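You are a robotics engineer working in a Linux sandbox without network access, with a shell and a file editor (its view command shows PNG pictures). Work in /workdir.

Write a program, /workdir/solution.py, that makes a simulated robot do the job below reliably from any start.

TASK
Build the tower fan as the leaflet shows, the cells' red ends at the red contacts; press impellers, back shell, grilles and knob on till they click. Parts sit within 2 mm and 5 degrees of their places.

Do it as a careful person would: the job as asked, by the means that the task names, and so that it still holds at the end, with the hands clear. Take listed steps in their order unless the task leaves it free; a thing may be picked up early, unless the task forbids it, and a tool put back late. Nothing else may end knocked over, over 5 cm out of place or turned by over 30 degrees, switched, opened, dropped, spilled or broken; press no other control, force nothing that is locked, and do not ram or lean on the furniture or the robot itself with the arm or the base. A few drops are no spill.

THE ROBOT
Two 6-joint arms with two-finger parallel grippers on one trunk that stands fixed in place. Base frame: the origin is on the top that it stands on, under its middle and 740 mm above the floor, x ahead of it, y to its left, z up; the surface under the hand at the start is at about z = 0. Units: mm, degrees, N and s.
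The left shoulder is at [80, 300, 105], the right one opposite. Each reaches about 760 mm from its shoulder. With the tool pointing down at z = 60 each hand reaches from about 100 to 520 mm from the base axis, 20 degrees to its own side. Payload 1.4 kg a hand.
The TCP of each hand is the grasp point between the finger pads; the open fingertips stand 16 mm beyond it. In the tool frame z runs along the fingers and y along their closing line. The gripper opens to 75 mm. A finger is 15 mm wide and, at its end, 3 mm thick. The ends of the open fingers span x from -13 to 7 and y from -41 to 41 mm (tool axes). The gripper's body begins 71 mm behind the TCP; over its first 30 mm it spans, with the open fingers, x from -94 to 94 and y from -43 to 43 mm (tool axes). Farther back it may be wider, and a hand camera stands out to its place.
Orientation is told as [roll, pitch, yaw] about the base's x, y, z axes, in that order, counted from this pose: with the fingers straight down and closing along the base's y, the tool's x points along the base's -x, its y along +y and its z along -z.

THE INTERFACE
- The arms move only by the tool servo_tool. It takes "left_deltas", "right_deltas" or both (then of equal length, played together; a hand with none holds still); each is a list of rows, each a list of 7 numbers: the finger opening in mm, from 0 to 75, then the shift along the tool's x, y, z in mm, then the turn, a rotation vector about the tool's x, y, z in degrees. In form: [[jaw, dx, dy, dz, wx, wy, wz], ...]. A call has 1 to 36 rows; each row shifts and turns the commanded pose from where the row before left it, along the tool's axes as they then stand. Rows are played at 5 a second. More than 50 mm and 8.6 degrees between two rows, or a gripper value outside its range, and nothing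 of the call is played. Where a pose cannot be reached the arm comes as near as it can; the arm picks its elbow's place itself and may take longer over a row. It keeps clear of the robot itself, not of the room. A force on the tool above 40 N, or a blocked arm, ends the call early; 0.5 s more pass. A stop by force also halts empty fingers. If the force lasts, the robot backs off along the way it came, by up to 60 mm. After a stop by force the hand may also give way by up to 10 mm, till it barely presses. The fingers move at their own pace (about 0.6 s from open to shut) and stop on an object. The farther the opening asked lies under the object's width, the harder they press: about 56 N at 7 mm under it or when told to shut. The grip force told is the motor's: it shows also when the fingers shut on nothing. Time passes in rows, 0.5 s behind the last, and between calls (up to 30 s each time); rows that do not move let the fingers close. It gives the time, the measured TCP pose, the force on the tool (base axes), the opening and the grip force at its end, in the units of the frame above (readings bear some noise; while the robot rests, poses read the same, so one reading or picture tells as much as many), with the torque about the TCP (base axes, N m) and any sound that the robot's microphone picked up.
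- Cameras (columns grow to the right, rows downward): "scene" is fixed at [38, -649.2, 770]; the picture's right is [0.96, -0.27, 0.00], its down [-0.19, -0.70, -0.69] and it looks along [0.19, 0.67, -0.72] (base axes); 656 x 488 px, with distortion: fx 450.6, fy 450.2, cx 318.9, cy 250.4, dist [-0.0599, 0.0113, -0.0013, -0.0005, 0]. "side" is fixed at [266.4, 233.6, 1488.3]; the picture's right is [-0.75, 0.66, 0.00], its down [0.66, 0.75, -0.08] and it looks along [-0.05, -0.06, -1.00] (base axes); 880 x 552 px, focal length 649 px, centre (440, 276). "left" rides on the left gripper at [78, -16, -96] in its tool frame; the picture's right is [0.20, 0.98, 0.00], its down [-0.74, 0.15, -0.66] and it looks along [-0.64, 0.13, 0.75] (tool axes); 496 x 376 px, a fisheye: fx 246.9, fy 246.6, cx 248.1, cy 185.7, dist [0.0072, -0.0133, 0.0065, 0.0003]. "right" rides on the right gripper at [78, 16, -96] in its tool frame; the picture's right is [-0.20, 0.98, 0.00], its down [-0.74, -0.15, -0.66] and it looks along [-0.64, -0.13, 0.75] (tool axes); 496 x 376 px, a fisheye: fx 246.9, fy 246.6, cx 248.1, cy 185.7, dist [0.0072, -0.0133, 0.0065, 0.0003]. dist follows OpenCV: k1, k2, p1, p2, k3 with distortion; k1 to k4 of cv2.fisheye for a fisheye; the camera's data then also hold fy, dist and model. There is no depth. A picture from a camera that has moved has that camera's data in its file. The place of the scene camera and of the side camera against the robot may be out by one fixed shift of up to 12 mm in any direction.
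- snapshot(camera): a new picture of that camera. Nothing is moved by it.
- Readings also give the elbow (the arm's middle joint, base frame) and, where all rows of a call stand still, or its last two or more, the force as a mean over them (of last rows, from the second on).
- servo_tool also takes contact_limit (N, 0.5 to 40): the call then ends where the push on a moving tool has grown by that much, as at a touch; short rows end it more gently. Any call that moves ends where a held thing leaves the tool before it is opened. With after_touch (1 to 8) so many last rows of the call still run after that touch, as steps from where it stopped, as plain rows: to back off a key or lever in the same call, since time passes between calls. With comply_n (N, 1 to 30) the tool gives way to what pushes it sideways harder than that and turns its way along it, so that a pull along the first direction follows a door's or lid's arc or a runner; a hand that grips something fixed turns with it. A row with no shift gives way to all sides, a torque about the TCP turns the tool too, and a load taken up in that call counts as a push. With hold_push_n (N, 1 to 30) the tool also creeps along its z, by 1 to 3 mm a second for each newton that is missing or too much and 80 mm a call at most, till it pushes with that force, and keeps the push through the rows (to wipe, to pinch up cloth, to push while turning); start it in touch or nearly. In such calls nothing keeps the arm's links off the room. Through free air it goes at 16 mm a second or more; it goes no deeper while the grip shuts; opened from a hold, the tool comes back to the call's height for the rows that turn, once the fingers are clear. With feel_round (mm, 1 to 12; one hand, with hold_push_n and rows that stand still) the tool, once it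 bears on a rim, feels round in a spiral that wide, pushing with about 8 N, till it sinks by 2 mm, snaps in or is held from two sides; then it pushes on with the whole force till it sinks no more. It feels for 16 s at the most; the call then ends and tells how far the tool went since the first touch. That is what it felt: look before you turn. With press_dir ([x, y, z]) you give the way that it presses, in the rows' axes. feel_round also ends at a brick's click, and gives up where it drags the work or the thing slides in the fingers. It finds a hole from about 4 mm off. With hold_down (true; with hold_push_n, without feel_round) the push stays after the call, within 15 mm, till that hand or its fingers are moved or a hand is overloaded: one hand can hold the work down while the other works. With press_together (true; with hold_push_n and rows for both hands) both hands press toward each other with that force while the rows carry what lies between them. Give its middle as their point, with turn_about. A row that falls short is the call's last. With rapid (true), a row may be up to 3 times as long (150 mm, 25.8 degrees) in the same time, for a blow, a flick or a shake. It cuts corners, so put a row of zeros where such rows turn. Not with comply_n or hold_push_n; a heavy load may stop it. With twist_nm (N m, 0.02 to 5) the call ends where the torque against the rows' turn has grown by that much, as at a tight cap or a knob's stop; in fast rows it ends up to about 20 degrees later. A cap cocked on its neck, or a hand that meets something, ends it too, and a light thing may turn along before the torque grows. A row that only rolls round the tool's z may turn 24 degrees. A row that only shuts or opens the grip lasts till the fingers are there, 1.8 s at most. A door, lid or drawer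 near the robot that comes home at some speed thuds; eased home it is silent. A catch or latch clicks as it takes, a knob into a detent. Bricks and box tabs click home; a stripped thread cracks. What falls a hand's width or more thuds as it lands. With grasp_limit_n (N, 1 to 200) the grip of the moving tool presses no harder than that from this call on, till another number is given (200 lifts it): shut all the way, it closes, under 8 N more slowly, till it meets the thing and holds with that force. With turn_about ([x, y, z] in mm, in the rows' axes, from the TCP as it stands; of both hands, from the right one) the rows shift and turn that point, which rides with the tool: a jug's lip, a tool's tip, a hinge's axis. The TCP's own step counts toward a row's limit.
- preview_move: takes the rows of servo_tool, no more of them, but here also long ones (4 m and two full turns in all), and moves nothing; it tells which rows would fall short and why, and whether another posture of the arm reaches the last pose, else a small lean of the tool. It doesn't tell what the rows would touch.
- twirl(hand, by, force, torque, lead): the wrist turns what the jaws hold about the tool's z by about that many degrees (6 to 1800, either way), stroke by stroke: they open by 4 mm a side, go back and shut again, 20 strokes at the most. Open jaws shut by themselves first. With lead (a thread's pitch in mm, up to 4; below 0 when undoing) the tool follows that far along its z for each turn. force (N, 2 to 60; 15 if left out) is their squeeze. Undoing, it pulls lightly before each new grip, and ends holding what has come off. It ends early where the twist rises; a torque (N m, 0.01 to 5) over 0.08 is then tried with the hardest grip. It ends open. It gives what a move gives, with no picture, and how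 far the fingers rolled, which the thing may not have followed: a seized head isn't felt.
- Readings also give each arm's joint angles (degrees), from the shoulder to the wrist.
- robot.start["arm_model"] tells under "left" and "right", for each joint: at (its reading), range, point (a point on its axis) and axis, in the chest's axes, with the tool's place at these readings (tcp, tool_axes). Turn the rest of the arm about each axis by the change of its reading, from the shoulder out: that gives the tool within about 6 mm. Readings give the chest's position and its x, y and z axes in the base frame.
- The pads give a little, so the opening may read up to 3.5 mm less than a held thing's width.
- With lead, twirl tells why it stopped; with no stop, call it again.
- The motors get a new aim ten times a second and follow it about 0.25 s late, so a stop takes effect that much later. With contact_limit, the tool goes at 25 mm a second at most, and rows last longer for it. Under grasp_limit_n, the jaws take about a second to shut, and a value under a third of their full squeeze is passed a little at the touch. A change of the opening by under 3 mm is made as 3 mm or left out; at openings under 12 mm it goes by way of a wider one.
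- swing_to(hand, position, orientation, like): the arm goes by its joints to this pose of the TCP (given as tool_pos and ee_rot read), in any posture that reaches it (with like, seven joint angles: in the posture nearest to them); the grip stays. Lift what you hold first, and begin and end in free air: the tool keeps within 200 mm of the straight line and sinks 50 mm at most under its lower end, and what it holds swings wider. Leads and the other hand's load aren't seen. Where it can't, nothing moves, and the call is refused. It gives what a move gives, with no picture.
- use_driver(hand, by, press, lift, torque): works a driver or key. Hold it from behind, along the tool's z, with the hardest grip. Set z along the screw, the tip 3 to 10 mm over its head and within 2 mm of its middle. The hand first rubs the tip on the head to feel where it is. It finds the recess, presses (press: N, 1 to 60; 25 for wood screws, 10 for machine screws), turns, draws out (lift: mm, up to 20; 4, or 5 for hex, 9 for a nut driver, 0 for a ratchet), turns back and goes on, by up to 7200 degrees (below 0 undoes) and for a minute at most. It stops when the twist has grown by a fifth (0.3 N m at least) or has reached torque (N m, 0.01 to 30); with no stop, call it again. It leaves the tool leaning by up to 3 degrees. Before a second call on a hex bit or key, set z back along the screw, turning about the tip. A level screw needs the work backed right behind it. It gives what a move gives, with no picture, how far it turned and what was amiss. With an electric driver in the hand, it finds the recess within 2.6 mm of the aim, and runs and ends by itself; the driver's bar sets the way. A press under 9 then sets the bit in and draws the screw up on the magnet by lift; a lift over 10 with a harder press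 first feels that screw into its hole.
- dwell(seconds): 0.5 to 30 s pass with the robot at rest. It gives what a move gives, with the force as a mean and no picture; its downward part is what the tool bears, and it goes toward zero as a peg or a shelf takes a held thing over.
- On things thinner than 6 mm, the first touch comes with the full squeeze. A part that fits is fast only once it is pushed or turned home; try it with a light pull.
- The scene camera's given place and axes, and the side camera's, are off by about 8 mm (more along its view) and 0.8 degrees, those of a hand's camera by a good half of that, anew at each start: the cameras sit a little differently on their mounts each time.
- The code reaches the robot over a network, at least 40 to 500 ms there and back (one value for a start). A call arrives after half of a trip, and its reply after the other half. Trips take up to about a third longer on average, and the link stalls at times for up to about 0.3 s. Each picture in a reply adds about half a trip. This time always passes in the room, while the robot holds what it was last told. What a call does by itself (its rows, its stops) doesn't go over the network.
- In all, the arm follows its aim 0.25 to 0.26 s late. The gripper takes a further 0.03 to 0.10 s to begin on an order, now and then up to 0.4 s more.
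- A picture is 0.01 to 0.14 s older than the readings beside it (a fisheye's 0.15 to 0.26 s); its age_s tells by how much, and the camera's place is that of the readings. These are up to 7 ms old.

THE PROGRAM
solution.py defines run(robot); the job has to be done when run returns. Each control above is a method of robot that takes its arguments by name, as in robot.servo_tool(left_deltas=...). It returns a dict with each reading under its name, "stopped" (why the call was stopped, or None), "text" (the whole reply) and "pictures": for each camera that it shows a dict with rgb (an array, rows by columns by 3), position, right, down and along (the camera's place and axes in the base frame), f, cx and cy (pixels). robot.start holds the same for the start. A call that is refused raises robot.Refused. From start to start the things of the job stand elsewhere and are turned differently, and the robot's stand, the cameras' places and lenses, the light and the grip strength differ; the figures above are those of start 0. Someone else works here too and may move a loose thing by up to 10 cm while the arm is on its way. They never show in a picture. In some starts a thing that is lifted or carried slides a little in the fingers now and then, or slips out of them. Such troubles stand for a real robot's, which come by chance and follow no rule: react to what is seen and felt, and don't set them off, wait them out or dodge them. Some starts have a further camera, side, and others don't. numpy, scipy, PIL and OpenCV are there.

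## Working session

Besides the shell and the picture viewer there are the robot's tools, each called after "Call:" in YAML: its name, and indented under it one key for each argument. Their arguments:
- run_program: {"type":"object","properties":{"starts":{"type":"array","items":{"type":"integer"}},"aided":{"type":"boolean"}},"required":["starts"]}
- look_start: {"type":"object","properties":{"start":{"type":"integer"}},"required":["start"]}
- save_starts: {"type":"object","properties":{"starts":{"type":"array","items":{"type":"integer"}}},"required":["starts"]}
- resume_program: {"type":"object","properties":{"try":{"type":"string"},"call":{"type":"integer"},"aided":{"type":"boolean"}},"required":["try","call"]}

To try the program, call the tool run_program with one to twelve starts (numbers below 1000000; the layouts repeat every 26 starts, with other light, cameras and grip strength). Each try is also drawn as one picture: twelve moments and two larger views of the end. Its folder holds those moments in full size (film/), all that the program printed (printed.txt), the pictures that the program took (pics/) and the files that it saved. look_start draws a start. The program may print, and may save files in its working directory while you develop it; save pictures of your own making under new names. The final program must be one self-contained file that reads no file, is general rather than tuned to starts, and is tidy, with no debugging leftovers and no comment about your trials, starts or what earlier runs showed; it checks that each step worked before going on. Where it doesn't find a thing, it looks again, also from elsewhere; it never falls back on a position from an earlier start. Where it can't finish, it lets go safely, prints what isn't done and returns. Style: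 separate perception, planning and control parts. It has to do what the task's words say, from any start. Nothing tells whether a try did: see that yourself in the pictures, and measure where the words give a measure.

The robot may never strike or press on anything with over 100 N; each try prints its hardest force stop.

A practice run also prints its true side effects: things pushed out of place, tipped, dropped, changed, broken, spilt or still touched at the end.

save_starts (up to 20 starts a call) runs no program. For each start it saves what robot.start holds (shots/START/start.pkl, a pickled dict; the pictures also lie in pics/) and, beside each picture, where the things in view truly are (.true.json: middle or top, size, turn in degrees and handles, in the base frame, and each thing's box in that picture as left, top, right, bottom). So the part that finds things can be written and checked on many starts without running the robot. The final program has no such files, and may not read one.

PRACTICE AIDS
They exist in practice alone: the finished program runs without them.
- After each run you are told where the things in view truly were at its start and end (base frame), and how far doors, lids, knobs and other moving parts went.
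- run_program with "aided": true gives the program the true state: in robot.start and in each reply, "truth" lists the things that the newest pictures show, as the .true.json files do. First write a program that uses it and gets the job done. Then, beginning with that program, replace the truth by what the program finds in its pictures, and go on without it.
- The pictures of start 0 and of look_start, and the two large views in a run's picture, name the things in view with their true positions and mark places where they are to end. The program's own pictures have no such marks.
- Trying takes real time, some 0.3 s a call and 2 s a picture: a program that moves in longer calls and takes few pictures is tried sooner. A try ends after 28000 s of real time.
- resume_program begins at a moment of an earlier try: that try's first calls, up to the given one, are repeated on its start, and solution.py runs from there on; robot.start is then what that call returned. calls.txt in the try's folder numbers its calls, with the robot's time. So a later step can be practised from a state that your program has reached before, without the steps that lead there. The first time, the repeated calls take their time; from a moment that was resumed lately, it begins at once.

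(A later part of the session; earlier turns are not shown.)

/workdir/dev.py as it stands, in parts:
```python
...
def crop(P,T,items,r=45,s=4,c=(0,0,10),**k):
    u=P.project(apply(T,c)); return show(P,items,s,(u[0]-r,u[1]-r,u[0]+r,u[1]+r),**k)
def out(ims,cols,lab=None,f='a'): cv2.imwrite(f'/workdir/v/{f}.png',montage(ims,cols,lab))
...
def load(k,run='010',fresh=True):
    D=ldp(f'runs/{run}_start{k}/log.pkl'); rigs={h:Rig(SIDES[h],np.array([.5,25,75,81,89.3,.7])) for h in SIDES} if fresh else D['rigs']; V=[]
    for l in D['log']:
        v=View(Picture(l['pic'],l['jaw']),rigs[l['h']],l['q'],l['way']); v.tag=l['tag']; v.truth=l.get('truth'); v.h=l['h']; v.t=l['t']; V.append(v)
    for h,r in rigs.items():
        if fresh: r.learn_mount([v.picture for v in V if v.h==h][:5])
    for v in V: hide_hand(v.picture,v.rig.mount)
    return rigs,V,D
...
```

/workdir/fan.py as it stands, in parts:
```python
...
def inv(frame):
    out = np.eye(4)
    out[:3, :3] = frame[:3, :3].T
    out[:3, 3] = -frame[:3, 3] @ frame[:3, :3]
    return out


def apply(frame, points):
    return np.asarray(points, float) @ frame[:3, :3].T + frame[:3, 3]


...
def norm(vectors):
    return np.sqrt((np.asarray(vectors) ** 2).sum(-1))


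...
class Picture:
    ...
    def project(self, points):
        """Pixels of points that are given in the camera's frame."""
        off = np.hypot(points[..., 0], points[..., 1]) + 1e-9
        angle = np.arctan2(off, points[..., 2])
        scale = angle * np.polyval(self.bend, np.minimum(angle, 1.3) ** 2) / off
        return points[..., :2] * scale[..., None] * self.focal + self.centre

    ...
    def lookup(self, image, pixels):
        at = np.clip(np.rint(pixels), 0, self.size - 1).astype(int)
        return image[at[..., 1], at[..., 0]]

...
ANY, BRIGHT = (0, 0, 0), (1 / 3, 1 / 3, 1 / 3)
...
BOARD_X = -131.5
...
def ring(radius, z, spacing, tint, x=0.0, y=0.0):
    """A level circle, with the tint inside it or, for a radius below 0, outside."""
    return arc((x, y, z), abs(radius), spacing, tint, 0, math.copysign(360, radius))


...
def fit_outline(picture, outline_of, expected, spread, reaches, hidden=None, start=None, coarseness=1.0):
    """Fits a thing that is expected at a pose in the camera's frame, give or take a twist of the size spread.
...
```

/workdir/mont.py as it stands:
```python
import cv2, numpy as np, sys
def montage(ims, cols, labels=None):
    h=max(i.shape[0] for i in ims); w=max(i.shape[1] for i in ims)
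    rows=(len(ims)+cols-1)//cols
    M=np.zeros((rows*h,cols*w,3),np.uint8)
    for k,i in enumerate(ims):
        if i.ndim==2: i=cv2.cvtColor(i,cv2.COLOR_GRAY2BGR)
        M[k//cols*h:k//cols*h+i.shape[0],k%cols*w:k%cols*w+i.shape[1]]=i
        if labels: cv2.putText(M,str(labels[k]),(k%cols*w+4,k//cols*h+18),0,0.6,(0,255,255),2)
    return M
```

```bash
cd /workdir && for k in 5 9; do grep -A15 -E "^back|^board|^knob" runs/012_start$k/notes.txt | grep -v trim | cut -c1-190 | head -42; done; ls v pics
```

```text
board -131.5 left [465.49  96.26] 180 0 27.06 call 410 677.8
  held 12.8 0.99 [  1.84   0.46 -25.24  -0.2    0.68 179.52]
  look 0.88 [0.02 0.19 0.17 0.1  0.23 0.14] asm 0.92 0.17 [-1.27  0.5   0.16  0.16 -0.08 -0.33] err [  -0.05   -1.03   17.27    0.11   -0.77 -179.33]
  look 0.89 [ 0.14 -0.06  0.2   0.06  0.24  0.29] asm 0.92 0.18 [-1.04  0.48  0.64  0.29 -0.04 -0.55] err [  -0.27   -0.29   17.4     0.95   -0.6  -179.47]
  down 10.0 [-0.33 -0.39 10.41  0.94 -1.02] [-0.4, -1.1, 2.6] {}
  down 5.0 [-0.13  0.53  7.24  1.21 -0.42] [0.4, -2.3, 1.6] {}
  down 4.33 [-0.48 -0.49  4.25  1.07 -0.78] [0.7, 0.9, 2.5] {}
  down -2.0 [-0.76 -0.66 -0.21  0.76 -1.16] [1.5, -0.5, 5.9] {}
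  press 6 [ 0.51 -1.5  -1.12  1.19 -1.47] [-2.8, 0.5, 7.0] {}
  relax [ 0.28 -1.12 -0.07  1.28 -1.48] slid [-0.04  0.05  0.16  0.09  0.13 -0.6 ] 0.79
  truth (array([-132.89,   -0.6 ,   23.  ]), [22.0, 73.0], 0, -90.0)
checkpoint 437
back shell 0 left [383.85 125.3 ] 0 0 46.86 call 437 718.1
  held 59.6 0.7 [  2.03   0.39 -34.72  -0.12  -0.41   0.1 ]
  look 0.7 [ 0.06  0.01 -0.04 -0.   -0.01 -0.  ] asm 0.0 0.0 [0. 0. 0. 0. 0. 0.] err [ 0.48 -0.12 50.64 -0.42  0.22  0.07]
  look 0.69 [ 0.02 -0.01 -0.03 -0.04 -0.   -0.01] asm 0.0 0.0 [0. 0. 0. 0. 0. 0.] err [ 0.36  0.23 50.47 -0.35  0.19 -0.  ]
  down 46.0 [-0.55 -0.93 45.92 -0.52  0.37] [2.4, -2.3, 1.5] {}
  down 41.0 [ 0.54  0.2  42.99 -0.29  0.09] [1.8, -1.3, 1.9] {}
  down 16.33 [ 0.95  1.1  17.12 -0.31  0.11] [0.8, 0.3, 2.2] {}
  down -2.0 [-0.06  0.48  2.66 -0.37  0.21] [0.0, -0.8, 5.1] {}
  press 6 [ 0.3   0.18  2.14 -0.46  0.12] [-0.8, 2.7, 5.4] {}
  press 12 [ 2.26 -0.47  0.46 -0.74 -0.27] [-1.0, 2.5, 10.6] {}
  press 18 [ 2.39 -0.54 -1.42 -0.88 -0.27] [-1.6, 2.6, 16.8] {'heard': 'snap'}
  press 24 [ 2.82 -0.75 -2.35 -1.03 -0.4 ] [-3.4, 2.9, 21.8] {}
  press 30 [ 1.44 -2.71 -6.61 -1.6   0.13] [-0.7, 2.0, 26.1] {}
  relax [ 2.01 -0.37  0.01 -0.81 -0.57] slid [ 0.22  0.05  0.07  0.08 -0.49 -0.05] 0.84
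  truth (array([ 0.11, -0.29, 22.  ]), [26.0, 69.0], 0, -90.0)
--
knob -131.5 no plan
board -131.5 no plan
checkpoint 280
back shell 0 left [415.44 147.77] 0 0 46.26 call 280 487.8
  held 59.5 0.77 [  0.8    0.24 -35.36  -0.16   0.14  -0.29]
  look 0.65 [ 0.06  0.04 -0.02 -0.12 -0.05  0.06] asm 0.0 0.0 [0. 0. 0. 0. 0. 0.] err [ 0.44 -0.17 51.65 -0.18  0.05 -0.12]
  look 0.67 [ 0.01  0.02 -0.   -0.01  0.01  0.02] asm 0.0 0.0 [0. 0. 0. 0. 0. 0.] err [ 0.01 -0.01 51.74 -0.2   0.21 -0.12]
  down 46.0 [ 0.5   0.14 46.36 -0.11  0.1 ] [2.0, -1.7, 1.6] {}
  down 41.0 [-0.25 -0.39 41.19 -0.18  0.19] [0.8, -0.2, 1.2] {}
  down 16.33 [ 0.15  0.49 17.82 -0.02  0.02] [-0.3, 0.0, 1.6] {}
  down -2.0 [-0.17  0.18  1.87  0.04 -0.11] [1.3, 0.0, 4.6] {}
  press 6 [-0.09  0.43  1.73  0.05 -0.16] [2.0, -2.5, 8.3] {}
  press 12 [-0.1   0.17  1.37 -0.01 -0.14] [2.3, -2.9, 13.9] {}
  press 18 [ 0.03  0.33 -0.02  0.03 -0.11] [0.6, -1.8, 17.1] {'heard': 'snap'}
  press 24 [-0.41 -0.24 -0.78 -0.13 -0.02] [0.9, -1.7, 26.2] {}
  press 30 [-1.61 -1.74 -3.7  -0.59  0.42] [2.9, -2.4, 29.4] {}
  relax [ 0.21  0.2   0.71  0.22 -0.21] slid [-0.06  0.06  0.08  0.13  0.02 -0.  ] 0.83
  truth (array([-0.2 , -0.08, 22.  ]), [26.0, 69.0], 0, -90.0)
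--
knob -131.5 no plan
pics:

v:
a.png
b.png
c.png
sc0.png
sc18.png
sc9.png
side.png
```

```bash
cd /workdir && export OMP_NUM_THREADS=1 && cat > t.py <<'E'
from dev import *
ims=[]
for k in (0,5,9):
    rigs,V,D=load(k,'012',False)
    c=[]
    for v in V[:24]:
        T=inv(v.camera)@D['shell']; 
        for y in (-17,17):
            p=apply(T,(BOARD_X,y,0)); u=v.picture.project(p)
            if p[2]>0 and not v.picture.lookup(v.picture.hidden,u) and 30<u[0]<466 and 30<u[1]<346: c.append((norm(p),y,v))
    for d,y,v in sorted(c,key=lambda c:c[0])[:2]:
        f=fit_outline(v.picture,front_outline,inv(v.camera)@D['shell'],(2,2,1,.4,.4,.5),(6,4,3,2,2)); T=f.seen_at
        O=np.vstack([ring(1.75,z,.9,ANY,BOARD_X,y) for z in (1,5,9)]+[ring(4.5,-3,1.5,ANY,BOARD_X,y)])
        ims+=[crop(v.picture,T,[],r=20,s=7,c=(BOARD_X,y,0),gain=1.8),crop(v.picture,T,[(T,O)],r=20,s=7,c=(BOARD_X,y,0),gain=1.8)]
out(ims,4)
E
python3 t.py
```

```text
(no output)
```

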